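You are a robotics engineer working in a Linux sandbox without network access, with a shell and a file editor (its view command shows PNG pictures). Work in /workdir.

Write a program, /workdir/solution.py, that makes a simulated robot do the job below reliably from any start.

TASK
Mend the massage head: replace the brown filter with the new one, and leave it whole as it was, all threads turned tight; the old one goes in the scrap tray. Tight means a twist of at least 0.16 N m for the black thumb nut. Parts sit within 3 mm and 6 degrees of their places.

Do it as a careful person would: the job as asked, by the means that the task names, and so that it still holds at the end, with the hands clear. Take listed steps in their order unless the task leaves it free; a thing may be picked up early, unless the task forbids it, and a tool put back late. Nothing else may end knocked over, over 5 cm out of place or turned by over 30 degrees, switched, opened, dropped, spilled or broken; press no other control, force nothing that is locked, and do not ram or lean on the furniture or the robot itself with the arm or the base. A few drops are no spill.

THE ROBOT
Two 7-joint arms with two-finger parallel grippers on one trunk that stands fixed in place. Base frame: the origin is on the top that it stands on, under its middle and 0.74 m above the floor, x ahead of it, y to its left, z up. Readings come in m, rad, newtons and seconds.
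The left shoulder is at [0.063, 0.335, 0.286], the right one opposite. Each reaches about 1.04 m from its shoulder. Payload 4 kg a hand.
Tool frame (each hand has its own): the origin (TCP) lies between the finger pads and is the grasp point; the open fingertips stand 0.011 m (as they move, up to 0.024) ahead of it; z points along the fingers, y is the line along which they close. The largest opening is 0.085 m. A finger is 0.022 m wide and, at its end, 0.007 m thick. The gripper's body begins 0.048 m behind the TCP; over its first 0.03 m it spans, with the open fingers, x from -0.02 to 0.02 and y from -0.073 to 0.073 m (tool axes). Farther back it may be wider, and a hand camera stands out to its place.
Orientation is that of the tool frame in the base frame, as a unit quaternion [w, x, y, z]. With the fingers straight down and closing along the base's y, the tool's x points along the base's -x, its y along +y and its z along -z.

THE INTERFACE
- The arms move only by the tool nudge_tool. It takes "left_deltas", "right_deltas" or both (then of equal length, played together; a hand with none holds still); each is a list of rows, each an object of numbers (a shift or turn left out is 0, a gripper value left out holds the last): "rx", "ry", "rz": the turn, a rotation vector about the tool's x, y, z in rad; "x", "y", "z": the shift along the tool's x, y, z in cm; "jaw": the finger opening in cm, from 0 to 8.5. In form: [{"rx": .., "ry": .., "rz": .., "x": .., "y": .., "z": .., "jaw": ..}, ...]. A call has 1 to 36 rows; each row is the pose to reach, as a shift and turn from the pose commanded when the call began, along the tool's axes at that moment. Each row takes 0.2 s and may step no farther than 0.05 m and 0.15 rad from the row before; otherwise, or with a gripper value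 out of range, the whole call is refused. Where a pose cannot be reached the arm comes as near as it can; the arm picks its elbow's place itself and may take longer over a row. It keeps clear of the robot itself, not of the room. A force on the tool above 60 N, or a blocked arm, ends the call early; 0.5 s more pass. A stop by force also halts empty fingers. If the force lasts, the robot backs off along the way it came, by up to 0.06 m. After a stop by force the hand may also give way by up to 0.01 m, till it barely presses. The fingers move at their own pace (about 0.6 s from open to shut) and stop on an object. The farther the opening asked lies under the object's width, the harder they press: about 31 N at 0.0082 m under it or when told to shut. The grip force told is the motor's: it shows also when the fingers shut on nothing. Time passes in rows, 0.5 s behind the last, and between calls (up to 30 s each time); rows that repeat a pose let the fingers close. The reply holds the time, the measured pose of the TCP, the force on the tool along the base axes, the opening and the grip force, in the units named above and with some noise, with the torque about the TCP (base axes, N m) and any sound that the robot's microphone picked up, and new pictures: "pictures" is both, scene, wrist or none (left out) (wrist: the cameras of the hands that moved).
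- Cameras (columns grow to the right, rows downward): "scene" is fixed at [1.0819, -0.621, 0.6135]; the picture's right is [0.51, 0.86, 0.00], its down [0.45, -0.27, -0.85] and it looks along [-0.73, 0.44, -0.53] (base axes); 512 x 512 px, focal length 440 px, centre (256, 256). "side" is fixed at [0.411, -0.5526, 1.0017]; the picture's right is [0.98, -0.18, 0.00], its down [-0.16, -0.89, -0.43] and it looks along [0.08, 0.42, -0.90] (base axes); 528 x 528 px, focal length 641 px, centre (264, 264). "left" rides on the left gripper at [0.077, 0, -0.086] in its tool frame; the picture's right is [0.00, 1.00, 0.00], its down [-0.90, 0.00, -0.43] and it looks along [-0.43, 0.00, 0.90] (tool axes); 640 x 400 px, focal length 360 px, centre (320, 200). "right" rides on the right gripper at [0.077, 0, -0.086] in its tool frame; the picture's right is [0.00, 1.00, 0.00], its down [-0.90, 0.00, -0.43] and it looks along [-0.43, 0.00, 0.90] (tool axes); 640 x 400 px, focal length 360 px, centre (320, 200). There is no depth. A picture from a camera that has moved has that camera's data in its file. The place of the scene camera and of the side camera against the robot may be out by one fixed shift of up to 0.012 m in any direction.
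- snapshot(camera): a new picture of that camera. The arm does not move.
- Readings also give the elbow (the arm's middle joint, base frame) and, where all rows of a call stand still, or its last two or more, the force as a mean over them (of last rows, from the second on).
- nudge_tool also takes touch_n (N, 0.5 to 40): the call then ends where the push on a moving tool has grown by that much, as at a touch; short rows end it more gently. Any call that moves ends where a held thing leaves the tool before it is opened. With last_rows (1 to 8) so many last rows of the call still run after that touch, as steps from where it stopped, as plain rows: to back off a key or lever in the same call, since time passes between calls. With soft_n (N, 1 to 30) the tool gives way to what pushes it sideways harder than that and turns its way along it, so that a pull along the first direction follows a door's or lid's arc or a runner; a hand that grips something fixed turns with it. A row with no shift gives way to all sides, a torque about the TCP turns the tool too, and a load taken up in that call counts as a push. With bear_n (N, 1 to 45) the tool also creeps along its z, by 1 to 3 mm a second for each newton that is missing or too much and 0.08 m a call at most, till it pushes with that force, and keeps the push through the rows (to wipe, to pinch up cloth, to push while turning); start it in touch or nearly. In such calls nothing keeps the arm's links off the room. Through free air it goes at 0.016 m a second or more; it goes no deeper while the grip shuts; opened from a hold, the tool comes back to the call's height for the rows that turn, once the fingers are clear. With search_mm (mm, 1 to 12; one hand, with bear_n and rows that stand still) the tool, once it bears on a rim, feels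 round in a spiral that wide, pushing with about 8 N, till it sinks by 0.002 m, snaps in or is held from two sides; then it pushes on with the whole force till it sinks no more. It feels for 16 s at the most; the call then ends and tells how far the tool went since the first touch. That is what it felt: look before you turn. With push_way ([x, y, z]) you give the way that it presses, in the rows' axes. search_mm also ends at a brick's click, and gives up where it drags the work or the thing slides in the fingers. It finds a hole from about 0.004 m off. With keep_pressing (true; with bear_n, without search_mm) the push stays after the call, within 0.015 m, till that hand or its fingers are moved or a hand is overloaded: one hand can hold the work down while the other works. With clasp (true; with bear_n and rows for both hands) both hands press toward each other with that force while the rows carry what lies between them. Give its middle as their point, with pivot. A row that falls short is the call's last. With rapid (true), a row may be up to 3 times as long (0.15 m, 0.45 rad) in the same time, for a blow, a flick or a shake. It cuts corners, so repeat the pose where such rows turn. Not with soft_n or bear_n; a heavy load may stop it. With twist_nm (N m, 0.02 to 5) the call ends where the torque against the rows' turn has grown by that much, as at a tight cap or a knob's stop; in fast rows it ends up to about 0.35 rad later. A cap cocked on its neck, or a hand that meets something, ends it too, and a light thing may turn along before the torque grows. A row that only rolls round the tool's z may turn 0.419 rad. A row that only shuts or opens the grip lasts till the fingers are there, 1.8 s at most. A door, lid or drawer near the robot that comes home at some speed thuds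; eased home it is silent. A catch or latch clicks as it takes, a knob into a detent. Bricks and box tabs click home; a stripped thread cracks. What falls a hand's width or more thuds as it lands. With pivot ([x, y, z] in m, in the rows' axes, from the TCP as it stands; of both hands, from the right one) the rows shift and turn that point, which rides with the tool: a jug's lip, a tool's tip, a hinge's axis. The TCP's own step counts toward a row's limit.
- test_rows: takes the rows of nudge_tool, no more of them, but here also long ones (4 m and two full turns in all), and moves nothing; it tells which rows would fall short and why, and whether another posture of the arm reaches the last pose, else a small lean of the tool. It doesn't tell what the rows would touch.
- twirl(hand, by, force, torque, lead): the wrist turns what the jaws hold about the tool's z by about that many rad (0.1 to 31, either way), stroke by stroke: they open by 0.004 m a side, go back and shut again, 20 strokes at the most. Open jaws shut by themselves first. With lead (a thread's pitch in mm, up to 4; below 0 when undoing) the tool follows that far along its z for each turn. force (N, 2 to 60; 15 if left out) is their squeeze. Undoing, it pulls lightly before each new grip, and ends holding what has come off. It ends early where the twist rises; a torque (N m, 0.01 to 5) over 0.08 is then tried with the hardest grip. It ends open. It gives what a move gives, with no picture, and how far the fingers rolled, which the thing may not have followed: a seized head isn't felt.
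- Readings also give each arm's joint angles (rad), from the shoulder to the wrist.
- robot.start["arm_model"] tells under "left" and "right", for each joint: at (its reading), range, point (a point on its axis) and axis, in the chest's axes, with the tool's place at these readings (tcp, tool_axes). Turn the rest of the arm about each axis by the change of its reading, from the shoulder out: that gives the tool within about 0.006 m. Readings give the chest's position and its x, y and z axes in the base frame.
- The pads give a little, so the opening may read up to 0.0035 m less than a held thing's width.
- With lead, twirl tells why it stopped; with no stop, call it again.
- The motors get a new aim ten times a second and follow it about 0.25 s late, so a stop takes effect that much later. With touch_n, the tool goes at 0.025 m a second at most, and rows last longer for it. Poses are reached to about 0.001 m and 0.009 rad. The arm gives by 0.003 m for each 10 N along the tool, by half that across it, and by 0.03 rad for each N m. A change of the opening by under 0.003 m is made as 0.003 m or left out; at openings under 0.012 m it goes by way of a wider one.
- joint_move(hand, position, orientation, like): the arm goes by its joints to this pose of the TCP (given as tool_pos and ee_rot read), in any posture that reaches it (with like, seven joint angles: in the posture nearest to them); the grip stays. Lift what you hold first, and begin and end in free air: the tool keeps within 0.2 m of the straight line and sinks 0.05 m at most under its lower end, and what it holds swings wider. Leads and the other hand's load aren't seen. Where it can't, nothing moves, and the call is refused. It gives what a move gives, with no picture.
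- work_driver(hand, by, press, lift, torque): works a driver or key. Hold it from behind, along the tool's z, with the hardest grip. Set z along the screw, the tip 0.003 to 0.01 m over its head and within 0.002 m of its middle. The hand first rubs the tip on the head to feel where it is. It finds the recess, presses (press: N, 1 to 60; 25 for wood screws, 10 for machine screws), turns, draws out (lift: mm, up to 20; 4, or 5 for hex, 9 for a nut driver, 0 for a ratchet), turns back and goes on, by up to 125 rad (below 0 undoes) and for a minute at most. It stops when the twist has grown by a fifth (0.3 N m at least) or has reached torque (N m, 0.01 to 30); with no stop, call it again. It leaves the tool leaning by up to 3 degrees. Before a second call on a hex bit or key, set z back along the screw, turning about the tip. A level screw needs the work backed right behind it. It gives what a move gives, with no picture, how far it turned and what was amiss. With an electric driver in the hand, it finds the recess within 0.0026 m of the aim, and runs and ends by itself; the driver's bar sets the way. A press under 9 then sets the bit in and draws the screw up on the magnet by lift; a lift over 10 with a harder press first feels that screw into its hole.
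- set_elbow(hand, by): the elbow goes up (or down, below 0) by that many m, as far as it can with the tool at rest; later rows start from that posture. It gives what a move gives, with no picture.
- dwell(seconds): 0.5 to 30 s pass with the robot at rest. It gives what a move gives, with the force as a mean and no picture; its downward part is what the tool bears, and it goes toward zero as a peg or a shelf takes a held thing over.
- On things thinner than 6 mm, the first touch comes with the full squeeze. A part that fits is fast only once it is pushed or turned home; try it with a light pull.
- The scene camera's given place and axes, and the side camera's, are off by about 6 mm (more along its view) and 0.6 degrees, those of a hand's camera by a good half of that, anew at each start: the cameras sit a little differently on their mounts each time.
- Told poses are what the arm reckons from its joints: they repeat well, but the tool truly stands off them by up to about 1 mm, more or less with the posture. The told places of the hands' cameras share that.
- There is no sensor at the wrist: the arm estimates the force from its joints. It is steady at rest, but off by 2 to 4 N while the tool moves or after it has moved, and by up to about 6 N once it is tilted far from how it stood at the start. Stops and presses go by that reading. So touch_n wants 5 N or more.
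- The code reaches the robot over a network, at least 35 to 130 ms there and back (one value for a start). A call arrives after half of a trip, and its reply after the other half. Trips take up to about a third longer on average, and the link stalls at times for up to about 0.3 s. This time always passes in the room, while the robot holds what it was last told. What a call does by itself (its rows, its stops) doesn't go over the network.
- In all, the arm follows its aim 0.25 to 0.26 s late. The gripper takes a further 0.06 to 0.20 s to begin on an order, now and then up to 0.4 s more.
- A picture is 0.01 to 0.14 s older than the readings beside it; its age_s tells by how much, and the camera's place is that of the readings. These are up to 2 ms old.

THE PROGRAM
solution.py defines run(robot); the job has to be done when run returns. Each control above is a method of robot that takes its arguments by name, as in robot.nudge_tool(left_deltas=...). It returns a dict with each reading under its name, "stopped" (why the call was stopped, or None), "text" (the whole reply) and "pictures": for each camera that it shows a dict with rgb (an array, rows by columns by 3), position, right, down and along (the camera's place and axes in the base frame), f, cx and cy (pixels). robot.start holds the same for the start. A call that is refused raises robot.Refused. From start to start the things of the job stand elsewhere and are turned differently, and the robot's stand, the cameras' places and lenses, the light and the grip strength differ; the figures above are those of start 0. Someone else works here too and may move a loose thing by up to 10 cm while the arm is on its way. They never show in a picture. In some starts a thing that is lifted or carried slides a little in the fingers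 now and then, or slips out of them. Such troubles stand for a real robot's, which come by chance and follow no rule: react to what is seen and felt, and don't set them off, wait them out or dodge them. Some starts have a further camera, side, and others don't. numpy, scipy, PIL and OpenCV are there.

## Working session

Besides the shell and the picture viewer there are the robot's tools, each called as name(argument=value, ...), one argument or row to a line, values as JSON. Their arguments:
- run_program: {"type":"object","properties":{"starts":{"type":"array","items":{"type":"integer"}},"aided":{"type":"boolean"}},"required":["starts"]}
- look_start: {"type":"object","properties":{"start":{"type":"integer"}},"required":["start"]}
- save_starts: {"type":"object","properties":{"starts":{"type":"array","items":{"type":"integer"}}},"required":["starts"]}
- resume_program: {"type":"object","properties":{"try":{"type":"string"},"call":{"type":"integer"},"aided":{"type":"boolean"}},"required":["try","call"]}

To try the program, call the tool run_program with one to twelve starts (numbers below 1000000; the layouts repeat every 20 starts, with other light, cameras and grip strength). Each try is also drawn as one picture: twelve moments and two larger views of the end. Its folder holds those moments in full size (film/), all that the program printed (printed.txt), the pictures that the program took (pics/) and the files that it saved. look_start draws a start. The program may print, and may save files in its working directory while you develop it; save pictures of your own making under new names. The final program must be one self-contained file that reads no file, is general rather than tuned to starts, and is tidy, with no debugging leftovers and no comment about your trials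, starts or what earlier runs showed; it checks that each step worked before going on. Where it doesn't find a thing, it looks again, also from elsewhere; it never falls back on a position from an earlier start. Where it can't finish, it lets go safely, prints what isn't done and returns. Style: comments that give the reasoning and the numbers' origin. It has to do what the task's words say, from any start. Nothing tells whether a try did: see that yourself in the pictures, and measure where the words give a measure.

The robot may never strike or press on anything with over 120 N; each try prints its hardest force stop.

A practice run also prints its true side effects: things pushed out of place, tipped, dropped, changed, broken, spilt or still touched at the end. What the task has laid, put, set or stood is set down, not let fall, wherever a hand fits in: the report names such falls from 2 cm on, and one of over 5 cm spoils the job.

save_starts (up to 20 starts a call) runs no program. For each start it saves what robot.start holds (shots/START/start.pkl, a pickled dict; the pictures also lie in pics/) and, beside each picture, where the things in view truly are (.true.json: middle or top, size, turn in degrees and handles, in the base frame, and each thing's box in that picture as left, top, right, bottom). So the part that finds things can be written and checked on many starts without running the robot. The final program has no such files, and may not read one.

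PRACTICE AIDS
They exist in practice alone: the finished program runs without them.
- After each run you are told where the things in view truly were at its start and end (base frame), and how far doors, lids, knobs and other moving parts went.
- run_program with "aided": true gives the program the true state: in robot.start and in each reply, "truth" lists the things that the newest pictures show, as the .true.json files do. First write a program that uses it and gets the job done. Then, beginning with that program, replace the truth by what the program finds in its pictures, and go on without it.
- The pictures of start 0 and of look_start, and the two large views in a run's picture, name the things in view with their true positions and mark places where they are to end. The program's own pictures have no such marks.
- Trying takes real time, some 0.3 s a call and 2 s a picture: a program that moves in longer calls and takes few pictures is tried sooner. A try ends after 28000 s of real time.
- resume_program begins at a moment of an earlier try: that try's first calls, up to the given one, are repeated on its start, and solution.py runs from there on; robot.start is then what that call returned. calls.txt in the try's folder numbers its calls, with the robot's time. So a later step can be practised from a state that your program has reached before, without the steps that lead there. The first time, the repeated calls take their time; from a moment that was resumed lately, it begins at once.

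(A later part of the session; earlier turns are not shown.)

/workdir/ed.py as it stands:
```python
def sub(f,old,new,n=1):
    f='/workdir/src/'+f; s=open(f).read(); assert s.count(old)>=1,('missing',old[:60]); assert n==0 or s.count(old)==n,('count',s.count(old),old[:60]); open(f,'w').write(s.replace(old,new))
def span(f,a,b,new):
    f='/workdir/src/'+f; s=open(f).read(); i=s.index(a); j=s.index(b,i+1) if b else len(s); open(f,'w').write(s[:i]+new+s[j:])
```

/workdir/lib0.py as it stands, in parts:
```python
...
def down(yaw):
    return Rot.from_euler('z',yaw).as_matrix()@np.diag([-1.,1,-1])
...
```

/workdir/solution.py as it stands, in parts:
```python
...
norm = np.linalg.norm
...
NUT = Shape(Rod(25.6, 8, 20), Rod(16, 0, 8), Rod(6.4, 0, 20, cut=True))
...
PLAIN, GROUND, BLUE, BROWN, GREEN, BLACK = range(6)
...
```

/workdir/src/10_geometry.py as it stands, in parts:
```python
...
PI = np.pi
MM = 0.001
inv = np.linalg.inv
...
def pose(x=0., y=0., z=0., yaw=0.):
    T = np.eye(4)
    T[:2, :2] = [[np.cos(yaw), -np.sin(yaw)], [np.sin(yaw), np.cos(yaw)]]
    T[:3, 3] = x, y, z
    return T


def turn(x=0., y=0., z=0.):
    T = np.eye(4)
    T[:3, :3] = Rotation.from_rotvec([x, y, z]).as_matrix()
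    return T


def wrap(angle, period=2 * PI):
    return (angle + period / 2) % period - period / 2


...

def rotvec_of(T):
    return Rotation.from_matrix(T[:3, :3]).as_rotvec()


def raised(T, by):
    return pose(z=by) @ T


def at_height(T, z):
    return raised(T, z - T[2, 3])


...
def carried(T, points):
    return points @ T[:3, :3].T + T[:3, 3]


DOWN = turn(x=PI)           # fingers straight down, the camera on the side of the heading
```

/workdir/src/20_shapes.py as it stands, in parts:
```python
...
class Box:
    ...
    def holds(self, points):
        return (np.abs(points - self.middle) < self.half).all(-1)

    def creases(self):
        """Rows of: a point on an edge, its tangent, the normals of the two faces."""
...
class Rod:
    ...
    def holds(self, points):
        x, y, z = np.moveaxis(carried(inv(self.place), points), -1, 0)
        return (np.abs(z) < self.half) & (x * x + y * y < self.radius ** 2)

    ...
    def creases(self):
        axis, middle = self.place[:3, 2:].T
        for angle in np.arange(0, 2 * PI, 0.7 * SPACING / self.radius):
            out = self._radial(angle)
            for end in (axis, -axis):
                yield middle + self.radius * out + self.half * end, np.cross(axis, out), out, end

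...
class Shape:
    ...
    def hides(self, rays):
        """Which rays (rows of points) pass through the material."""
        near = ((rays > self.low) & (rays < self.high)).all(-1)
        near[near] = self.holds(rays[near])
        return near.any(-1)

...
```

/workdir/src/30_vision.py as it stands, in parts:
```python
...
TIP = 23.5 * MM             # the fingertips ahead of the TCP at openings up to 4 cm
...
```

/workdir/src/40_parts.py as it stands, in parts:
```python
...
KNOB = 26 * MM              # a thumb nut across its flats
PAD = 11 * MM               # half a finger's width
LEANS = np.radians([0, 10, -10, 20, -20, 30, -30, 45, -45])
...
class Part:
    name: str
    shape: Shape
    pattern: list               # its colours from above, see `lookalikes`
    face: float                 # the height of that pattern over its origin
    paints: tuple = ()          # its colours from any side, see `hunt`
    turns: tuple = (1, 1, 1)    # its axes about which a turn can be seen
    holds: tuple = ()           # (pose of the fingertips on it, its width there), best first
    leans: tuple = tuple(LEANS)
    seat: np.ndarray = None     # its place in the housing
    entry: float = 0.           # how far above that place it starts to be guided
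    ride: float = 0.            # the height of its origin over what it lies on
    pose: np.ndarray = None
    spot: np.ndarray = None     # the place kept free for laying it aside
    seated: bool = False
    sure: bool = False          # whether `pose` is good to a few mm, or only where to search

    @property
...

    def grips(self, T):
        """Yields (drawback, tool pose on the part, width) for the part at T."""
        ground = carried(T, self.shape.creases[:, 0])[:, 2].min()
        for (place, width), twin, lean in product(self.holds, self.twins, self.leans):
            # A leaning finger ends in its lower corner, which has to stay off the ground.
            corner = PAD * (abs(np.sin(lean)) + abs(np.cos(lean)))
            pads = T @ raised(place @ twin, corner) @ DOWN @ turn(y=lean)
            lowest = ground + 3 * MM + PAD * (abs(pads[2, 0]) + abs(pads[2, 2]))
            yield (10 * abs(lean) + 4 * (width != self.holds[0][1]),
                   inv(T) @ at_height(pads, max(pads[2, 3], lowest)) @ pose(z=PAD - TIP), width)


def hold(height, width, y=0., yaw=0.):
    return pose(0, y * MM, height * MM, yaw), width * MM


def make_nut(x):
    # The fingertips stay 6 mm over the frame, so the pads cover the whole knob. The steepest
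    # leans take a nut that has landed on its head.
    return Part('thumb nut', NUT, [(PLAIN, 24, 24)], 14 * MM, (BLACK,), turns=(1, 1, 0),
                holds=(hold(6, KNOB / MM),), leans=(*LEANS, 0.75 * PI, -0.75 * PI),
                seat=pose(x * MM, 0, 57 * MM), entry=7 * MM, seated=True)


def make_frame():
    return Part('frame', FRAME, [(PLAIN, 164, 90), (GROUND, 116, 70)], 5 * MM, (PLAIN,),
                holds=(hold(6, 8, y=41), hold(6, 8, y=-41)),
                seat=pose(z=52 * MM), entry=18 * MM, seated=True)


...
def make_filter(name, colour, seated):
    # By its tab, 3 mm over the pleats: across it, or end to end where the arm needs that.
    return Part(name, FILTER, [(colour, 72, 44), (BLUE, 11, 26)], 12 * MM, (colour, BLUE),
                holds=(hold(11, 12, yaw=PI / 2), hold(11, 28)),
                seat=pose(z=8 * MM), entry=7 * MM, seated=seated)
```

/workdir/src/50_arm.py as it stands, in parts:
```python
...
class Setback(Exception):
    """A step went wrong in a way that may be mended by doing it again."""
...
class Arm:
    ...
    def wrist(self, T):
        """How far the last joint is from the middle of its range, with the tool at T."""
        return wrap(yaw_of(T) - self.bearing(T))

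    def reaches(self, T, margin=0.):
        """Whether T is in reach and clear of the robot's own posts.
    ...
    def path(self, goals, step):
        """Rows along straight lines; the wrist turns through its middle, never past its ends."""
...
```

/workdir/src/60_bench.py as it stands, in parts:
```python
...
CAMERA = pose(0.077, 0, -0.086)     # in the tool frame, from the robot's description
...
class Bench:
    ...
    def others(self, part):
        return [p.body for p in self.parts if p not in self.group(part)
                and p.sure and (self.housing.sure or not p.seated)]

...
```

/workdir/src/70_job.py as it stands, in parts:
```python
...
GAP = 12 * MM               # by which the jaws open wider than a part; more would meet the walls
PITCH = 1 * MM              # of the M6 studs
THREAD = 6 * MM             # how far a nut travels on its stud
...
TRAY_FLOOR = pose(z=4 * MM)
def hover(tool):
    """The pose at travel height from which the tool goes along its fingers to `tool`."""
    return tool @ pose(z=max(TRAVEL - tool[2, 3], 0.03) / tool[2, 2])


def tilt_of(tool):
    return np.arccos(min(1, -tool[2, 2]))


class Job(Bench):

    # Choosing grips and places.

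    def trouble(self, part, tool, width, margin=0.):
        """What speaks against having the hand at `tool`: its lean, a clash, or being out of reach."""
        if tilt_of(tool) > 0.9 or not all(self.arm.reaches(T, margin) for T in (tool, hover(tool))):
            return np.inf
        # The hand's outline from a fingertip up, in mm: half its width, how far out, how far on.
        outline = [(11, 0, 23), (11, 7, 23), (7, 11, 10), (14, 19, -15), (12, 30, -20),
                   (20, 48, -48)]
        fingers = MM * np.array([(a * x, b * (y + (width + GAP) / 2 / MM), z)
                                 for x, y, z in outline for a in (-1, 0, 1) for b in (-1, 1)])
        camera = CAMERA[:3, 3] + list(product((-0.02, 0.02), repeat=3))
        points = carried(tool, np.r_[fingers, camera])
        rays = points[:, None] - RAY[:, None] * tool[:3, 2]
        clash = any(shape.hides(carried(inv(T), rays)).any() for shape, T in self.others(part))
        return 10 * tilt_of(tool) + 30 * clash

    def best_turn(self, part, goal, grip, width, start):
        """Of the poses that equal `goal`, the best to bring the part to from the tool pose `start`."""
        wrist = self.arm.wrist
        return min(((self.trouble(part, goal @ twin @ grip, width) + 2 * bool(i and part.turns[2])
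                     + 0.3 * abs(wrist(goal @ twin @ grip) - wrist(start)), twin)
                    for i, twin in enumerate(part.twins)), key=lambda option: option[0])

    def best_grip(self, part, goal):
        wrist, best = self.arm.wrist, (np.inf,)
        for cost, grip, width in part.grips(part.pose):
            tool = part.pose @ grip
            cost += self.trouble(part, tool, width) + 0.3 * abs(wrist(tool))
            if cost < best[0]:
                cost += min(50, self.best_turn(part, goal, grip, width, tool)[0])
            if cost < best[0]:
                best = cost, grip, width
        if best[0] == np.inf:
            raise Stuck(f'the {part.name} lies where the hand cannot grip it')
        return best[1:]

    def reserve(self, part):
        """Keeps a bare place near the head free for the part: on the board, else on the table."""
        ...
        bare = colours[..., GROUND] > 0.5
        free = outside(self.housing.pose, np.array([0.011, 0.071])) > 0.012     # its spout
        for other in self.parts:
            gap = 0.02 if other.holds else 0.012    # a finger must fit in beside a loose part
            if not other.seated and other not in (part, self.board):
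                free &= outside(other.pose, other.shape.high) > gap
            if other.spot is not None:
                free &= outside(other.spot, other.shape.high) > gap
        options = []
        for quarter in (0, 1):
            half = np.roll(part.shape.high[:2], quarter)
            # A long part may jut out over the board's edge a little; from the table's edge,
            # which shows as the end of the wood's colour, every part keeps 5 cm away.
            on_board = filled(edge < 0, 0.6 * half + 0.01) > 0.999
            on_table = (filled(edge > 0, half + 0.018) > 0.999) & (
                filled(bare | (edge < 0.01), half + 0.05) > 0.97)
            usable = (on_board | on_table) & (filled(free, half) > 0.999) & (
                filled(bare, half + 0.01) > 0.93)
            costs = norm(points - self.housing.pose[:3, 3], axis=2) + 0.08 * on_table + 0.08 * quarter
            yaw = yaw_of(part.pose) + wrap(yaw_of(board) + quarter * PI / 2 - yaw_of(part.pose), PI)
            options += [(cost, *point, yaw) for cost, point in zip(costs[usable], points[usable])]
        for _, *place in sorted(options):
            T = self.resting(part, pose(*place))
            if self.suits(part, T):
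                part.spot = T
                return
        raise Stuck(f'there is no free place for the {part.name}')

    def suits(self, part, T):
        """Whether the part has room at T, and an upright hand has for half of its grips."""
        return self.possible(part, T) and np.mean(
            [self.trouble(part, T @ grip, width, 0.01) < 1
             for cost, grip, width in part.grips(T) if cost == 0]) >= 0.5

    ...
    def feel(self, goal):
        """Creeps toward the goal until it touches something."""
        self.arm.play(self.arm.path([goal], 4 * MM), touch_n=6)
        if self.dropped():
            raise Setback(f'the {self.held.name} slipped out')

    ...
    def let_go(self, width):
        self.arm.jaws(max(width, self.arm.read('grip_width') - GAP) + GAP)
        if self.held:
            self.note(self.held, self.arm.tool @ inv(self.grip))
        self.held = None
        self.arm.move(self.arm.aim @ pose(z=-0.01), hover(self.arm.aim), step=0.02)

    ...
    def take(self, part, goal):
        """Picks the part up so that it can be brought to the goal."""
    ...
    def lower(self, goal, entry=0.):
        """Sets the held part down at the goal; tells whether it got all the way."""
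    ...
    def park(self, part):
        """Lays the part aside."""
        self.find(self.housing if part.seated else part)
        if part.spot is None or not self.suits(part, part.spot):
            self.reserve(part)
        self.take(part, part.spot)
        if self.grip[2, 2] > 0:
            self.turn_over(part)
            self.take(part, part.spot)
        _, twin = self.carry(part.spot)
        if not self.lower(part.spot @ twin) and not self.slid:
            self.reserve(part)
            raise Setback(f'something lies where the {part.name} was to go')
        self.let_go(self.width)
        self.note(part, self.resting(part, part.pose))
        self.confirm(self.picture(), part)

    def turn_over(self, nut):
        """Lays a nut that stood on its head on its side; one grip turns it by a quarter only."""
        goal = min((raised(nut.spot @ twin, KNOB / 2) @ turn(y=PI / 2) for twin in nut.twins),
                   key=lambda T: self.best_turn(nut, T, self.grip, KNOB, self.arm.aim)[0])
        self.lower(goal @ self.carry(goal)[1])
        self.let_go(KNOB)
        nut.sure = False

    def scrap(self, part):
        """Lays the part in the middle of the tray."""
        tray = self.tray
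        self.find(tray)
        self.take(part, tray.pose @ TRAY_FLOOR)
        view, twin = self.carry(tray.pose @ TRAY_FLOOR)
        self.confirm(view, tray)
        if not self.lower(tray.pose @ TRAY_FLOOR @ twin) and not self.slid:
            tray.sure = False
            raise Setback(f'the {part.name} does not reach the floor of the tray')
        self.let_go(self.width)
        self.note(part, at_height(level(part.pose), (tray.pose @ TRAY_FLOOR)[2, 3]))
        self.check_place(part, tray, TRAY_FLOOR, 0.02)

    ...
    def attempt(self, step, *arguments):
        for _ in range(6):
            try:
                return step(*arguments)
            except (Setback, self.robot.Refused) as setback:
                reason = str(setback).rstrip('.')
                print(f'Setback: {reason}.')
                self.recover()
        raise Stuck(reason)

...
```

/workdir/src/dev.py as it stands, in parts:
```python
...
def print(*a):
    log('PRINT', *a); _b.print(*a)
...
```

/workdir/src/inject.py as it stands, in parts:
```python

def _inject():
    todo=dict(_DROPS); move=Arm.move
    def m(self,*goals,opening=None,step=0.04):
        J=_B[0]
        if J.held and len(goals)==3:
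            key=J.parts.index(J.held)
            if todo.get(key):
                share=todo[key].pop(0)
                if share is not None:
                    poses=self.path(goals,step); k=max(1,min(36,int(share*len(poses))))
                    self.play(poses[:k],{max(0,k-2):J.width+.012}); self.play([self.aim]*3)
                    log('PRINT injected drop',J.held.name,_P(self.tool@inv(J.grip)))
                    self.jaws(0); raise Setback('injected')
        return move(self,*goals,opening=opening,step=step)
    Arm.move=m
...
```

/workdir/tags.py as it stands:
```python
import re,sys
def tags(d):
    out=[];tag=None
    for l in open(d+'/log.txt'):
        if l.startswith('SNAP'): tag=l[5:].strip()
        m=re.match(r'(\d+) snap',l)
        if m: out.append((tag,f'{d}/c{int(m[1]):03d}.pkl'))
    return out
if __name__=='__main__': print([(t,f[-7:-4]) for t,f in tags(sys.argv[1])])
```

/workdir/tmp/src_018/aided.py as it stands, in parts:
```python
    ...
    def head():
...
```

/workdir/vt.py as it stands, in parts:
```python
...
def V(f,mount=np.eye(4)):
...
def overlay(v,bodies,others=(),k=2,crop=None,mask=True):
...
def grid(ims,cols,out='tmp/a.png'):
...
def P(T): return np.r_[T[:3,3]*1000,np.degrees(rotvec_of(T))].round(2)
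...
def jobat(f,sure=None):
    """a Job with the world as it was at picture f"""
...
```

```bash
cd /workdir && ./ll runs/019_start61 45 85 150 | grep -v FIT; echo; ./ll runs/019_start68 45 66 150 | grep -v FIT; cat > tmp/x.py <<'E'
from vt import *
ims=[]
for a in sys.argv[1:]:
    r,n=a.split(':'); f=sorted(g for g in glob.glob(f'runs/{r}/c*.pkl') if int(g.rsplit('/c',1)[1][:-4])>=int(n))[0]; print(f)
    J=jobat(f); v=V(f,J.mount); b=[p.body for p in J.parts[1:] if p.sure and not p.seated and p is not J.housing]
    ims.append(overlay(v,b,[p.body for p in J.parts if p.seated or p is J.housing],k=1,mask=False))
grid(ims,2)
E
```

```text
45 157.5 1 p [0.4049 -0.2417 0.1349] F [-2.2 -0.5 1.0] Mz -0.17 w 0.0266 43.3 j7 -0.11
>> park thumb nut
>> take thumb nut
>> carry
46 158.9 4 p [0.4141 -0.1893 0.1347] F [-3.3 -1.5 0.4] Mz 0.03 w 0.0385 0.0 j7 -0.31
47 160.0 3 p [0.4141 -0.1894 0.1347] F [-3.4 -1.6 0.4] Mz 0.03 w 0.0385 0.1 j7 -0.31
PRINT injected drop thumb nut [415.3 -189.2 104.9 3.8 0.]
48 161.2 1 p [0.4141 -0.1895 0.1347] F [-3.5 -1.4 0.1] Mz 0.07 w 0.0 34.8 j7 -0.31
PRINT Setback: injected.
49 162.3 1 p [0.4141 -0.1895 0.1346] F [-3.5 -1.3 0.0] Mz 0.06 w 0.0119 0.1 j7 -0.31
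>> unscrew thumb nut
>> park thumb nut
50 164.6 5 p [0.4602 -0.1712 0.222] F [-2.3 -0.4 0.8] Mz -0.06 w 0.085 0.1 j7 -0.1
>> detect thumb nut
<< detect
>> examine thumb nut
52 166.4 5 p [0.4175 -0.1885 0.1412] F [-2.9 0.0 0.9] Mz 0.03 w 0.085 0.0 j7 -0.13
54 169.9 14 p [0.4144 -0.1866 0.1424] F [-2.3 -2.2 -0.6] Mz -0.06 w 0.085 0.1 j7 1.2
>> recognise thumb nut
<< recognise 0.9 [408 -223.1 64.8 49.7 0.4]
<< examine True [408 -223.1 64.8 49.7 0.4] 1.0
>> take thumb nut
56 174.9 10 p [0.4081 -0.2232 0.135] F [-2.4 -0.2 0.7] Mz 0.14 w 0.0385 0.0 j7 0.37
58 176.1 3 p [0.4081 -0.2233 0.1349] F [-2.4 -0.3 0.7] Mz 0.13 w 0.0385 0.1 j7 0.37
59 178.9 11 6 p [0.4083 -0.2228 0.0943] F [-2.6 -0.6 1.0] Mz 0.17 w 0.0385 0.1 j7 0.32
60 179.8 1 p [0.4083 -0.2228 0.0944] F [-2.5 -0.7 1.1] Mz 0.18 w 0.0263 42.3 j7 0.32
61 181.0 3 p [0.408 -0.2228 0.0998] F [-2.7 -0.8 -1.0] Mz -0.12 w 0.0263 43.0 j7 0.33
62 182.2 3 p [0.4078 -0.2233 0.1136] F [-2.4 -0.4 -1.1] Mz -0.07 w 0.0256 42.1 j7 0.35
63 183.1 2 p [0.4073 -0.223 0.1351] F [-2.4 -1.9 -1.5] Mz -0.04 w 0.0256 43.1 j7 0.37
>> carry
64 184.9 6 p [0.4221 -0.1533 0.1345] F [-2.6 -0.2 1.8] Mz 0.08 w 0.0256 43.0 j7 0.35
<< slid False
>> lower
66 186.4 2 p [0.4221 -0.1534 0.1346] F [-2.6 -0.2 2.0] Mz 0.08 w 0.0385 0.1 j7 0.35 heard: thud
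67 187.6 3 p [0.4221 -0.1534 0.1346] F [-2.6 -0.2 2.0] Mz 0.07 w 0.0385 0.1 j7 0.35
PRINT injected drop thumb nut [421.4 -154.1 105 60.7 0.1]
68 188.5 1 p [0.4221 -0.1534 0.1346] F [-2.6 -0.2 2.0] Mz 0.08 w 0.0 34.2 j7 0.35
PRINT Setback: injected.
69 189.5 1 p [0.4221 -0.1534 0.1346] F [-2.5 -0.2 2.1] Mz 0.08 w 0.0119 0.0 j7 0.35
>> unscrew thumb nut
>> park thumb nut
70 191.7 5 p [0.4535 -0.1176 0.2218] F [-2.1 -1.3 0.4] Mz 0.02 w 0.0853 0.0 j7 0.2
>> detect thumb nut
<< detect [428.1 -107.9 8 -0 0.]
>> examine thumb nut
72 193.5 5 p [0.4295 -0.1054 0.1343] F [-2.0 -0.3 0.7] Mz 0.04 w 0.0853 0.0 j7 0.17
74 197.0 14 p [0.4305 -0.1098 0.1352] F [-3.2 -0.3 0.4] Mz -0.04 w 0.0853 0.1 j7 -1.17
>> recognise thumb nut
<< recognise 0.95 [423.2 -111 28.2 118.4 0.8]
<< examine True [423.2 -111 28.2 118.4 0.8] -1.0
>> take thumb nut
76 204.8 24 p [0.427 -0.005 0.1346] F [-3.8 -0.8 0.5] Mz 0.11 w 0.0374 0.1 j7 0.42
78 206.1 3 p [0.4261 -0.004 0.1345] F [-3.8 -0.4 0.8] Mz 0.13 w 0.0374 0.0 j7 0.42
79 207.4 3 p [0.4238 -0.0804 0.057] F [-4.5 -0.3 1.4] Mz 0.27 w 0.0374 0.1 j7 0.3
80 209.5 8 6 p [0.4228 -0.1011 0.0347] F [-2.9 1.1 -0.4] Mz 0.08 w 0.0374 0.1 j7 0.28
81 210.7 1 p [0.4228 -0.1009 0.0348] F [-2.6 1.2 -0.1] Mz 0.04 w 0.0256 42.5 j7 0.28
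82 211.6 2 p [0.4229 -0.1009 0.0413] F [-2.9 -0.2 -2.0] Mz 0.03 w 0.0256 43.1 j7 0.28
83 212.8 3 p [0.423 -0.1011 0.0549] F [-2.0 0.9 -0.4] Mz -0.11 w 0.0256 42.7 j7 0.29
84 214.1 4 p [0.423 -0.1012 0.1349] F [-3.1 0.3 -1.8] Mz -0.03 w 0.0256 43.0 j7 0.36
>> turn_over thumb nut
>> carry
85 217.5 14 p [0.4225 -0.2656 0.1345] F [-1.9 -1.2 0.5] Mz 0.06 w 0.0256 43.0 j7 1.7
<< slid False
>> lower

45 167.9 1 p [0.283 -0.161 0.1352] F [-0.3 0.6 1.0] Mz -0.06 w 0.026 31.3 j7 0.04
>> park thumb nut
>> take thumb nut
>> carry
46 169.9 7 p [0.2296 -0.0662 0.1358] F [0.5 0.7 -0.1] Mz 0.1 w 0.0381 0.0 j7 0.05
47 171.1 3 p [0.2297 -0.0663 0.1353] F [0.6 0.8 -0.2] Mz 0.12 w 0.0381 0.0 j7 0.05
PRINT injected drop thumb nut [229.6 -65.9 105.8 89.5 0.1]
48 172.2 1 p [0.2297 -0.0663 0.1349] F [0.5 0.8 -0.2] Mz 0.13 w 0.0 25.0 j7 0.05
PRINT Setback: injected.
49 173.2 1 p [0.2297 -0.0662 0.1349] F [0.5 0.8 -0.2] Mz 0.13 w 0.0121 0.1 j7 0.05
>> unscrew thumb nut
>> park thumb nut
50 175.4 5 p [0.2489 -0.1106 0.2225] F [0.5 1.7 0.7] Mz 0.1 w 0.0852 0.0 j7 0.02
>> detect thumb nut
<< detect
>> examine thumb nut
52 177.2 5 p [0.2306 -0.0678 0.1422] F [0.2 0.5 0.0] Mz 0.16 w 0.0852 0.1 j7 0.03
54 180.7 14 p [0.2323 -0.0643 0.1417] F [-0.1 0.9 -0.2] Mz 0.08 w 0.0852 0.1 j7 -1.31
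>> recognise thumb nut
<< recognise 0.79 [249.9 -87.4 72 -13.4 70.9]
<< examine True [249.9 -87.4 72 -13.4 70.9] -0.33
>> take thumb nut
56 186.4 13 p [0.2255 -0.1111 0.1345] F [0.6 1.2 -0.3] Mz 0.24 w 0.0384 0.0 j7 -1.12
58 187.8 3 p [0.2256 -0.111 0.1347] F [0.5 1.2 -0.4] Mz 0.25 w 0.0384 0.2 j7 -1.12
59 190.3 18 6 p [0.2411 -0.1037 0.1112] F [0.9 2.1 1.7] Mz 0.17 w 0.0384 0.2 j7 -1.13 stopped in row 10 (left hand): touch
60 191.4 10 6 p [0.241 -0.104 0.1112] F [0.1 1.8 1.6] Mz -0.1 w 0.0384 0.0 j7 -1.13 stopped in row 3 (left hand): touch
61 192.2 1 p [0.2415 -0.1047 0.1114] F [-0.8 1.6 1.6] Mz -0.09 w 0.0384 0.2 j7 -1.13
62 193.4 3 p [0.2219 -0.1128 0.1412] F [0.5 1.5 -0.5] Mz 0.15 w 0.0384 0.2 j7 -1.12
PRINT Setback: the fingers missed the thumb nut.
>> unscrew thumb nut
>> park thumb nut
63 196.0 8 p [0.2969 -0.104 0.2218] F [0.4 0.7 0.2] Mz 0.12 w 0.0852 0.1 j7 -0.59
>> detect thumb nut
<< detect
>> examine thumb nut
65 197.8 5 p [0.2538 -0.0884 0.1423] F [0.0 0.6 0.3] Mz 0.0 w 0.0852 0.0 j7 -0.64
```

```bash
cd /workdir && ./ll runs/019_start61 85 104 130 | grep -v FIT | head -50; ./ll runs/019_start68 66 120 150 | grep "<< exam\|<< recog"; ./py tmp/x.py 019_start61:86 019_start61:98 019_start68:57 019_start68:69
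```

```text
85 217.5 14 p [0.4225 -0.2656 0.1345] F [-1.9 -1.2 0.5] Mz 0.06 w 0.0256 43.0 j7 1.7
<< slid False
>> lower
87 219.1 3 p [0.4226 -0.2654 0.1346] F [-1.8 -1.2 0.5] Mz 0.07 w 0.0256 43.0 j7 1.7
REFUSED nudge_tool the rows must be a list of 1 to 36 entries
PRINT Setback: the rows must be a list of 1 to 36 entries.
>> unscrew thumb nut
>> park thumb nut
>> take thumb nut
>> turn_over thumb nut
>> carry
88 220.3 3 p [0.4226 -0.2654 0.1346] F [-1.8 -1.2 0.4] Mz 0.07 w 0.0256 43.3 j7 1.7
<< slid False
>> lower
90 221.9 3 p [0.4226 -0.2654 0.1346] F [-1.8 -1.2 0.4] Mz 0.07 w 0.0256 43.0 j7 1.7
REFUSED nudge_tool the rows must be a list of 1 to 36 entries
PRINT Setback: the rows must be a list of 1 to 36 entries.
>> unscrew thumb nut
>> park thumb nut
>> take thumb nut
>> turn_over thumb nut
>> carry
91 223.1 3 p [0.4226 -0.2654 0.1346] F [-1.9 -1.1 0.5] Mz 0.06 w 0.0256 42.4 j7 1.7
<< slid False
>> lower
93 224.7 3 p [0.4226 -0.2654 0.1346] F [-1.9 -1.2 0.5] Mz 0.06 w 0.0256 42.8 j7 1.7
REFUSED nudge_tool the rows must be a list of 1 to 36 entries
PRINT Setback: the rows must be a list of 1 to 36 entries.
>> unscrew thumb nut
>> park thumb nut
>> take thumb nut
>> turn_over thumb nut
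>> carry
94 225.9 3 p [0.4226 -0.2654 0.1346] F [-1.8 -1.2 0.5] Mz 0.07 w 0.0256 42.9 j7 1.7
<< slid False
>> lower
96 227.5 3 p [0.4226 -0.2654 0.1346] F [-1.9 -1.1 0.5] Mz 0.06 w 0.0256 42.6 j7 1.7
REFUSED nudge_tool the rows must be a list of 1 to 36 entries
PRINT Setback: the rows must be a list of 1 to 36 entries.
PRINT Stopped: the rows must be a list of 1 to 36 entries Not done: unscrew nut 1 unscrew nut 2 take off the frame take out roller
>> withdraw
>> park thumb nut
>> take thumb nut
>> turn_over thumb nut
>> carry
97 228.7 3 p [0.4226 -0.2654 0.1346] F [-1.9 -1.2 0.5] Mz 0.06 w 0.0256 43.0 j7 1.7
<< slid False
>> lower
99 230.2 3 p [0.4226 -0.2654 0.1346] F [-1.9 -1.1 0.6] Mz 0.06 w 0.0256 43.1 j7 1.7
REFUSED nudge_tool the rows must be a list of 1 to 36 entries
<< recognise 0.8 [250.1 -87.3 71.3 -14.9 71.5]
<< examine True [250.1 -87.3 71.3 -14.9 71.5] -0.32
<< recognise 0.81 [250.2 -87.4 71.4 -14 71.6]
<< examine True [250.2 -87.4 71.4 -14 71.6] -0.32
<< recognise 0.82 [250.3 -87.1 71.3 -14.2 71.5]
<< examine True [250.3 -87.1 71.3 -14.2 71.5] -0.32
<< recognise 0.84 [250.3 -87.3 71.7 -14.1 70.9]
<< examine True [250.3 -87.3 71.7 -14.1 70.9] -0.33
runs/019_start61/c086.pkl
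runs/019_start61/c098.pkl
runs/019_start68/c057.pkl
runs/019_start68/c070.pkl
```

View /workdir/tmp/a.png

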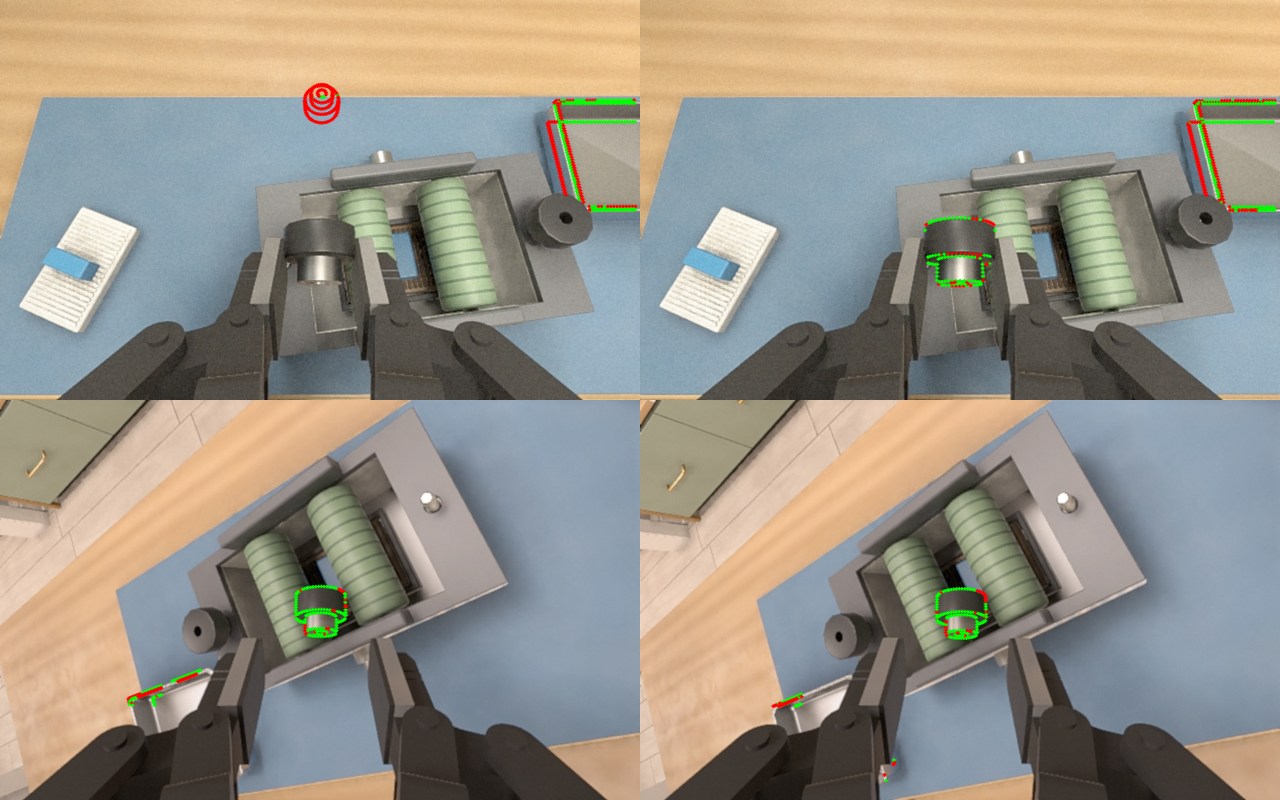

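```bash
cd /workdir && cat > tmp/t.py <<'E'
from vt import *
J=jobat('runs/019_start68/c057.pkl'); p=J.nuts[0]; J.reserve(p)
print(p.pose)
res=[]
for cost,grip,w in p.grips(p.pose):
    tool=p.pose@grip; tr=J.trouble(p,tool,w)
    if tr<1e9: res.append((round(cost+tr+.3*abs(J.arm.wrist(tool)),1),round(cost,1),round(tr,1),round(min(50,J.best_turn(p,p.spot,grip,w,tool)[0]),1),tool[:3,3],tool[:3,2],tool[:3,1]))
for r in sorted(res,key=lambda r:r[0]): print(*r)
g,w=J.best_grip(p,p.spot); tool=p.pose@g; print(tool)
t=tool.copy(); t[:3,3]=.2411,-.1037,.1112
print(carried(inv(J.housing.pose)@t,np.array([(a*11,b*y,23.5) for a in(-1,1) for b in(-1,1) for y in (19,26)])*MM)*1000)
print(carried(inv(J.housing.pose)@t,CAMERA[:3,3])*1000, carried(inv(J.housing.pose),J.nuts[1].pose[:3,3]))
E
./py tmp/t.py; grep "^59 \|^60 " runs/019_start68/log.txt
```

```text
[[ 0.3182 -0.2323  0.9191  0.2499]
 [-0.076  -0.9726 -0.2195 -0.0874]
 [ 0.945  -0.     -0.3271  0.072 ]
 [ 0.      0.      0.      1.    ]]
60.0 23.6 36.3 50 [ 0.263  -0.095   0.0792] [ 0.5372  0.2352 -0.81  ] [-0.3603 -0.8043 -0.4725]
60.1 23.6 36.3 50 [ 0.265  -0.0864  0.0792] [ 0.373  -0.4526 -0.81  ] [-0.0421 -0.8803  0.4725]
60.5 23.6 36.3 50 [ 0.265  -0.0864  0.0792] [ 0.373  -0.4526 -0.81  ] [ 0.0421  0.8803 -0.4725]
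60.6 23.6 36.3 50 [ 0.263  -0.095   0.0792] [ 0.5372  0.2352 -0.81  ] [0.3603 0.8043 0.4725]
[[ 0.7626 -0.3603  0.5372  0.263 ]
 [-0.5457 -0.8043  0.2352 -0.095 ]
 [ 0.3474 -0.4725 -0.81    0.0792]
 [ 0.      0.      0.      1.    ]]
[[ 14.8624  27.1358  89.3215]
 [ 20.3922  24.4005  92.629 ]
 [-15.1566  41.9845  71.3668]
 [-20.6864  44.7198  68.0593]
 [  2.2255  10.8293  96.964 ]
 [  7.7553   8.094  100.2714]
 [-27.7936  25.6781  79.0092]
 [-33.3234  28.4134  75.7018]]
[-74.1794  29.1026 199.6072] [ 0.07  -0.     0.057]
59 190.3 nudge 18 6 p [0.2411, -0.1037, 0.1112] F [0.9, 2.1, 1.7] Mz 0.17 w 0.0384 0.2 J [1.83, 0.8, 0.48, 1.63, 0.31, 0.99, -1.13] stopped in row 10 (left hand): the force on the tool changed by as much as was asked; the commanded pose now lies on the row's line, as far along as t
60 191.4 nudge 10 6 p [0.241, -0.104, 0.1112] F [0.1, 1.8, 1.6] Mz -0.1 w 0.0384 0.0 J [1.83, 0.8, 0.48, 1.63, 0.31, 0.99, -1.13] stopped in row 3 (left hand): the force on the tool changed by as much as was asked; the commanded pose now lies on the row's line, as far along as th
```

```bash
cd /workdir && cat > tmp/e.py <<'E'
from ed import *
sub('40_parts.py','    leans: tuple = tuple(LEANS)\n','')
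span('40_parts.py','    def grips(','def hold(','''    def grips(self, T):
        """Yields (drawback, tool pose on the part, width) for the part at T."""
        ground = carried(T, self.shape.creases[:, 0])[:, 2].min()
        for (place, width), twin in product(self.holds, self.twins):
            plumb = np.arctan2(*(T @ place @ twin)[2, [0, 2]])
            for lean in {0, *wrap(LEANS - plumb).round(6)}:
                # A leaning finger ends in its lower corner, which has to stay off the ground.
                corner = PAD * (abs(np.sin(lean)) + abs(np.cos(lean)))
                pads = T @ raised(place @ twin, corner) @ DOWN @ turn(y=lean)
                lowest = ground + 3 * MM + PAD * (abs(pads[2, 0]) + abs(pads[2, 2]))
                tool = at_height(pads, max(pads[2, 3], lowest)) @ pose(z=PAD - TIP)
                yield 10 * abs(lean) + 250 * (width - self.holds[0][1]), inv(T) @ tool, width


''')
sub('40_parts.py','''knob. The steepest
    # leans take a nut that has landed on its head.
''','knob.
'.replace('\n','\n') if False else 'knob.\n') if False else None
E
sed -i '/^sub(.40_parts.py.,...knob. The steepest/,$d' tmp/e.py; cat >> tmp/e.py <<'E'
sub('40_parts.py',' The steepest\n    # leans take a nut that has landed on its head.','')
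sub('40_parts.py',' leans=(*LEANS, 0.75 * PI, -0.75 * PI),','')
sub('40_parts.py','''where the arm needs that.
''','''where the arm needs that.
    # By its sides only if it has landed upside down.
''')
sub('40_parts.py','hold(11, 28)),','hold(11, 28), hold(-4, 44)),')
sub('70_job.py','''    def trouble(self, part, tool, width, margin=0.):
        """What speaks against having the hand at `tool`: its lean, a clash, or being out of reach."""
        if tilt_of(tool) > 0.9 or not all(self.arm.reaches(T, margin) for T in (tool, hover(tool))):
''','''    def trouble(self, part, T, grip, width, margin=0.):
        """What speaks against that grip on the part at T: a lean, a clash, or the arm's reach."""
        tool = T @ grip
        if tilt_of(tool) > STEEP or not all(self.arm.reaches(there, margin)
                                            for there in (tool, hover(tool))):
''')
sub('70_job.py','''        clash = any(shape.hides(carried(inv(T), rays)).any() for shape, T in self.others(part))
        return 10 * tilt_of(tool) + 30 * clash
''','''        clash = any(shape.hides(carried(inv(place), rays)).any()
                    for shape, place in [(part.shape, T), *self.others(part)])
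        return 10 * tilt_of(tool) + 100 * clash
''')
sub('70_job.py','self.trouble(part, goal @ twin @ grip, width)','self.trouble(part, goal @ twin, grip, width)')
sub('70_job.py','self.trouble(part, tool, width)','self.trouble(part, part.pose, grip, width)')
sub('70_job.py','self.trouble(part, T @ grip, width, 0.01)','self.trouble(part, T, grip, width, 0.01)')
sub('70_job.py','self.arm.path([goal], 4 * MM), touch_n','self.arm.path([goal], 4 * MM)[:36], touch_n')
sub('70_job.py','PITCH = 1 * MM','STEEP = 0.9                 # rad: leaning farther, the hand would set its camera on the table\nPITCH = 1 * MM')
sub('70_job.py','''        if self.grip[2, 2] > 0:
            self.turn_over(part)
            self.take(part, part.spot)
''','''        if tilt_of(self.grip) > STEEP:
            self.turn_over(part)
            raise Setback(f'the {part.name} had tumbled and needs a new grip')
''')
span('70_job.py','    def turn_over','    def scrap','''    def turn_over(self, part):
        """Sets the held part down at its spot, as nearly upright as the hand can turn it."""
        arm, options = self.arm, []
        for heading, lean in product(np.arange(0, 2 * PI, PI / 6), (0.85, -0.85)):
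            T = pose(yaw=heading) @ DOWN @ turn(y=lean) @ inv(self.grip)
            points = carried(T, part.shape.creases[:, 0])
            T[:3, 3] += part.spot[:3, 3] - [*points.mean(0)[:2], points[:, 2].min() + part.ride]
            swing = abs(arm.wrist(T @ self.grip) - arm.wrist(arm.aim))
            options.append((self.trouble(part, T, self.grip, self.width) + swing - 20 * T[2, 2], T))
        self.lower(min(options, key=lambda option: option[0])[1])
        self.let_go(self.width)
        part.sure = False

''')
sub('70_job.py','''        self.take(part, tray.pose @ TRAY_FLOOR)
''','''        self.take(part, tray.pose @ TRAY_FLOOR)
        if tilt_of(self.grip) > STEEP:
            self.park(part)
''')
sub('70_job.py','for _ in range(6):\n            try','for _ in range(8):\n            try')
E
./py tmp/e.py; cat > tmp/t.py <<'E'
from vt import *
J=jobat('runs/019_start68/c057.pkl'); p=J.nuts[0]; J.reserve(p)
t=time.time();g,w=J.best_grip(p,p.spot); tool=p.pose@g; print(tool,J.trouble(p,p.pose,g,w),time.time()-t)
J=jobat('runs/018_start53/c020.pkl')
for p in (J.frame,*J.rollers,*J.nuts):
    t=time.time(); J.reserve(p); print(p.name,P(p.spot),round(time.time()-t,2))
for p in (J.frame,*J.rollers,*J.nuts):
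    t=time.time(); g,w=J.best_grip(p,p.spot); print(P(g),w,J.trouble(p,p.pose,g,w),round(time.time()-t,3))
p=J.new; J.reserve(p); T0=p.pose
for T in (T0,raised(T0,.0216)@turn(x=PI),raised(T0,.022)@turn(y=2.69),raised(T0,.0225)@turn(x=2.09)):
    p.pose=T; g,w=J.best_grip(p,p.spot); print(P(g),w,tilt_of(g),J.trouble(p,p.pose,g,w))
E
./py tmp/t.py
```

```text
[[ 0.6878 -0.2323 -0.6878  0.2775]
 [-0.1643 -0.9726  0.1643 -0.094 ]
 [-0.7071 -0.     -0.7071  0.0808]
 [ 0.      0.      0.      1.    ]] 107.85397947077023 0.04532790184020996
frame [570.7  197.57   8.     0.     0.    36.28] 0.04
roller [444.01 248.46  22.     0.     0.    36.28] 0.04
roller [265.81 112.68  22.     0.     0.    36.28] 0.05
thumb nut [383.27  20.27   8.     0.     0.    36.28] 0.71
thumb nut [238.1   62.56   8.     0.     0.    36.28] 0.36
[  0.   41.   29.5 180.   -0.   -0. ] 0.008 0.0 0.046
[   0.     -0.     15.5   127.28 -127.28   -0.  ] 0.028 0.0 0.012
[   0.      0.     15.5   127.28 -127.28   -0.  ] 0.028 0.0 0.012
[   0.      0.     29.5   127.28 -127.28   -0.  ] 0.026000000000000002 0.0 0.144
[  0.    -0.    29.5  155.88 -90.    -0.  ] 0.026000000000000002 0.0 0.154
[   0.      0.     34.5   127.28 -127.28   -0.  ] 0.012 0.0 0.0
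[ -6.25   0.    -7.25  46.59   0.   173.87] 0.044 2.6179939999999995 5.235986535897938
[-6.12  0.   -1.92  0.   25.87 -0.  ] 0.044 2.69 0.0
[  0.    18.05  18.93  69.47 -69.47  69.16] 0.012 1.566401 5.235989999999999
```

```bash
cd /workdir && cat > tmp/e.py <<'E'
from ed import *
sub('40_parts.py','''        for (place, width), twin in product(self.holds, self.twins):
            plumb = np.arctan2(*(T @ place @ twin)[2, [0, 2]])
''','''        for (place, width), flip in product(self.holds, (pose(), pose(yaw=PI))):
            plumb = np.arctan2(*(T @ place @ flip)[2, [0, 2]])
''')
sub('40_parts.py','raised(place @ twin, corner) @ DOWN','place @ flip @ pose(z=corner) @ DOWN')
sub('40_parts.py','''                tool = at_height(pads, max(pads[2, 3], lowest)) @ pose(z=PAD - TIP)
                yield 10 * abs(lean) + 250 * (width - self.holds[0][1]), inv(T) @ tool, width
''','''                grip = inv(T) @ at_height(pads, max(pads[2, 3], lowest)) @ pose(z=PAD - TIP)
                yield 10 * tilt_of(grip) + 250 * abs(width - self.holds[0][1]), grip, width
''')
span('40_parts.py','def make_nut','def make_frame','''def make_nut(x):
    # The fingertips stay 6 mm over the frame, so the pads cover the whole knob. A nut that has
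    # fallen into a gap on its side is taken by its ends.
    flats = [hold(6, KNOB / MM, yaw=k * PI / 6) for k in range(6)]
    ends = pose(0, 3 * MM, 10 * MM) @ turn(x=PI / 2), 20 * MM
    return Part('thumb nut', NUT, [(PLAIN, 24, 24)], 14 * MM, (BLACK,), turns=(1, 1, 0),
                holds=(*flats, ends), seat=pose(x * MM, 0, 57 * MM), entry=7 * MM, seated=True)


''')
span('70_job.py','def tilt_of','class Job','')
sub('10_geometry.py','def rotvec_of','''def tilt_of(tool):
    """The angle between a tool's fingers and straight down."""
    return np.arccos(np.clip(-tool[2, 2], -1, 1))


def rotvec_of''')
sub('70_job.py','if cost == 0]','if cost < 1]')
sub('70_job.py','(0.85, -0.85)','(0, 0.85, -0.85)')
E
./py tmp/e.py; ./py tmp/t.py;  (cat src/[1-7]0_*.py src/dev.py; echo "_DROPS={3:[.6,None,.99],4:[.1],5:[.8],6:[.7],7:[.15],8:[.6],9:[.8]}"; cat src/inject.py) > solution.py
```

```text
[[ 0.6878 -0.2323 -0.6878  0.2775]
 [-0.1643 -0.9726  0.1643 -0.094 ]
 [-0.7071 -0.     -0.7071  0.0808]
 [ 0.      0.      0.      1.    ]] 107.85397947077023 0.06504392623901367
frame [570.7  197.57   8.     0.     0.    36.28] 0.04
roller [444.01 248.46  22.     0.     0.    36.28] 0.05
roller [265.81 112.68  22.     0.     0.    36.28] 0.06
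thumb nut [383.27  20.27   8.     0.     0.    36.28] 0.75
thumb nut [238.1   62.56   8.     0.     0.    36.28] 0.39
[  0.   41.   29.5 180.   -0.   -0. ] 0.008 0.0 0.045
[   0.     -0.     15.5   127.28 -127.28   -0.  ] 0.028 0.0 0.012
[   0.      0.     15.5   127.28 -127.28   -0.  ] 0.028 0.0 0.012
[   0.      0.     29.5   127.28 -127.28   -0.  ] 0.026000000000000002 0.0 0.142
[  0.    -0.    29.5  155.88 -90.    -0.  ] 0.026000000000000002 0.0 0.152
[   0.     -0.     34.5   127.28 -127.28   -0.  ] 0.012 0.0 0.0
[ -6.25  -0.    -7.25  46.59   0.   173.87] 0.044 2.6179939999999995 5.235986535897938
[-6.12  0.   -1.92  0.   25.87 -0.  ] 0.044 2.69 0.0
[  0.    18.05  18.93  69.47 -69.47  69.16] 0.012 1.566401 5.235989999999999
```

```bash
cd /workdir && cat > tmp/t2.py <<'E'
from vt import *
J=jobat('runs/019_start68/c057.pkl'); p=J.nuts[0]; J.reserve(p); H=inv(J.housing.pose)
print(H@p.pose)
for cost,grip,w in p.grips(p.pose):
    tool=p.pose@grip; tr=J.trouble(p,p.pose,grip,w)
    if w<.021 and tr<1e9 and abs(J.arm.wrist(tool))<1.6: print(round(cost,1),round(tr,1),(H@tool)[:3,2],(carried(H@tool,np.array([(a*11,b*y,23.5) for a in(-1,1) for b in(-1,1) for y in (23,)])*MM)*1000).round().tolist())
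E
./py tmp/t2.py
```

```text
[[-0.0881 -0.963  -0.2545  0.0045]
 [-0.315   0.2693 -0.9101  0.0299]
 [ 0.945  -0.     -0.3271  0.064 ]
 [ 0.      0.      0.      1.    ]]
17.2 108.4 [-0.6187  0.4132 -0.6682] [[10.0, 1.0, 41.0], [21.0, 43.0, 56.0], [-7.0, 1.0, 56.0], [5.0, 42.0, 71.0]]
17.2 103.3 [ 0.0881  0.315  -0.945 ] [[15.0, -2.0, 43.0], [27.0, 40.0, 58.0], [-6.0, 4.0, 43.0], [6.0, 46.0, 58.0]]
17.2 103.7 [-0.0805  0.357  -0.9306] [[15.0, -1.0, 41.0], [27.0, 41.0, 56.0], [-6.0, 3.0, 45.0], [6.0, 45.0, 60.0]]
17.2 104.8 [ 0.4122  0.2039 -0.888 ] [[21.0, -5.0, 48.0], [33.0, 37.0, 63.0], [2.0, 3.0, 41.0], [13.0, 45.0, 56.0]]
17.2 106.1 [-0.4052  0.4075 -0.8184] [[13.0, 0.0, 41.0], [25.0, 42.0, 56.0], [-6.0, 2.0, 51.0], [5.0, 44.0, 66.0]]
17.2 103.7 [ 0.254   0.2635 -0.9306] [[19.0, -3.0, 45.0], [30.0, 38.0, 60.0], [-2.0, 4.0, 41.0], [10.0, 45.0, 56.0]]
17.2 106.1 [ 0.5578  0.1382 -0.8184] [[22.0, -6.0, 51.0], [34.0, 36.0, 66.0], [5.0, 2.0, 41.0], [17.0, 44.0, 56.0]]
17.2 104.8 [-0.2466  0.3881 -0.888 ] [[14.0, -0.0, 41.0], [26.0, 41.0, 56.0], [-6.0, 3.0, 48.0], [5.0, 45.0, 63.0]]
```

```bash
cd /workdir && cat > tmp/e.py <<'E'
from ed import *
sub('70_job.py','''            costs = norm(points - self.housing.pose[:3, 3], axis=2) + 0.08 * on_table + 0.08 * quarter
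''','''            costs = way + 0.08 * on_table + 0.08 * quarter
''')
sub('70_job.py','''        options = []
        for quarter''','''        way, options = norm(points - (self.housing.pose @ part.seat)[:3, 3], axis=2), []
        for quarter''')
E
./py tmp/e.py;  (cat src/[1-7]0_*.py src/dev.py; echo "_DROPS={3:[.99],4:[.8],5:[.8],6:[.7],7:[.15],8:[.6],9:[.8]}"; cat src/inject.py) > solution.py
```

```text
(no output)
```

run_program(
  starts=[61,68],
  aided=true,
)

```text
start 61: the program ran to its end; ended at 392 s after 151 calls; force stops 0; side effects: mh nut0 on the floor; picture: runs/020_start61/film.png
truly, at the start (base frame, m): massage head middle [0.473, -0.22, 0.043], turned 8.0 degrees; new filter middle [0.264, -0.237, 0.019], turned 69.0 degrees; green roller middle [0.451, -0.236, 0.055], turned 8.0 degrees; green roller middle [0.498, -0.229, 0.055], turned 8.0 degrees; grey sealing frame middle [0.474, -0.233, 0.069], turned 8.0 degrees; black thumb nut middle [0.405, -0.242, 0.075], turned 8.0 degrees; black thumb nut middle [0.544, -0.223, 0.075], turned 8.0 degrees; brown filter middle [0.474, -0.233, 0.027], turned 8.0 degrees; scrap tray top [0.646, -0.159, 0.012], turned 0.0 degrees; scrap tray middle [0.646, -0.159, 0.019], turned 0.0 degrees; service leaflet middle [0.459, 0.264, 0.133], turned 0.0 degrees; service board middle [0.456, -0.205, 0.004], turned 0.0 degrees
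truly, at the end (base frame, m): massage head middle [0.472, -0.22, 0.043], turned 8.0 degrees; new filter middle [0.264, -0.237, 0.019], turned 69.0 degrees; green roller middle [0.451, -0.236, 0.054], turned 8.0 degrees; green roller middle [0.499, -0.229, 0.054], turned 8.0 degrees; grey sealing frame middle [0.474, -0.232, 0.069], turned 8.0 degrees; black thumb nut middle [-0.969, -0.593, -0.727], turned -169.0 degrees; black thumb nut middle [0.544, -0.223, 0.075], turned 8.0 degrees; brown filter middle [0.474, -0.232, 0.027], turned 8.0 degrees; scrap tray top [0.646, -0.159, 0.012], turned 0.0 degrees; scrap tray middle [0.646, -0.159, 0.019], turned 0.0 degrees; service board middle [0.456, -0.205, 0.004], turned 0.0 degrees; service leaflet middle [0.459, 0.264, 0.133], turned 0.0 degrees
Setback: injected.
Setback: the thumb nut is not where it was expected.
Setback: the thumb nut is not where it was expected.
Stopped: the thumb nut cannot be found. Not done: unscrew nut 1, unscrew nut 2, take off the frame, take out roller 1, take out roller 2, lay the brown filter in the tray, put in the new filter, put back roller 1, put back roller 2, put back the frame, screw nut 1 on tight, screw nut 2 on tight, check the result.

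start 68: the program ran to its end; ended at 601 s after 242 calls; force stops 0; side effects: none; picture: runs/020_start68/film.png
truly, at the start (base frame, m): massage head middle [0.268, -0.091, 0.043], turned 92.0 degrees; new filter middle [0.293, -0.287, 0.019], turned 22.0 degrees; green roller middle [0.282, -0.115, 0.055], turned 92.0 degrees; green roller middle [0.28, -0.067, 0.055], turned 92.0 degrees; grey sealing frame middle [0.281, -0.091, 0.069], turned 92.0 degrees; black thumb nut middle [0.284, -0.161, 0.075], turned 92.0 degrees; black thumb nut middle [0.279, -0.021, 0.075], turned 92.0 degrees; brown filter middle [0.281, -0.091, 0.027], turned 92.0 degrees; scrap tray top [0.225, 0.091, 0.012], turned 87.0 degrees; scrap tray middle [0.225, 0.091, 0.019], turned 87.0 degrees; service board middle [0.261, -0.101, 0.004], turned 87.0 degrees
truly, at the end (base frame, m): massage head middle [0.268, -0.09, 0.043], turned 92.0 degrees; new filter middle [0.293, -0.287, 0.019], turned 22.0 degrees; green roller middle [0.282, -0.113, 0.054], turned 92.0 degrees; green roller middle [0.281, -0.066, 0.054], turned 92.0 degrees; grey sealing frame middle [0.281, -0.091, 0.069], turned 92.0 degrees; black thumb nut middle [0.325, -0.209, 0.018], turned -60.0 degrees; black thumb nut middle [0.196, -0.148, 0.018], turned 77.0 degrees; brown filter middle [0.281, -0.09, 0.027], turned 92.0 degrees; scrap tray top [0.225, 0.091, 0.012], turned 87.0 degrees; service board middle [0.261, -0.101, 0.004], turned 87.0 degrees; scrap tray middle [0.225, 0.091, 0.019], turned 87.0 degrees
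Setback: injected.
Setback: the fingers missed the thumb nut.
Setback: injected.
Setback: the thumb nut had tumbled and needs a new grip.
Setback: the thumb nut had tumbled and needs a new grip.
Setback: the thumb nut had tumbled and needs a new grip.
Setback: the thumb nut had tumbled and needs a new grip.
Setback: the thumb nut had tumbled and needs a new grip.
Setback: the thumb nut had tumbled and needs a new grip.
Setback: the thumb nut had tumbled and needs a new grip.
Stopped: the thumb nut had tumbled and needs a new grip. Not done: unscrew nut 2, take off the frame, take out roller 1, take out roller 2, lay the brown filter in the tray, put in the new filter, put back roller 1, put back roller 2, put back the frame, screw nut 1 on tight, screw nut 2 on tight, check the result.
```

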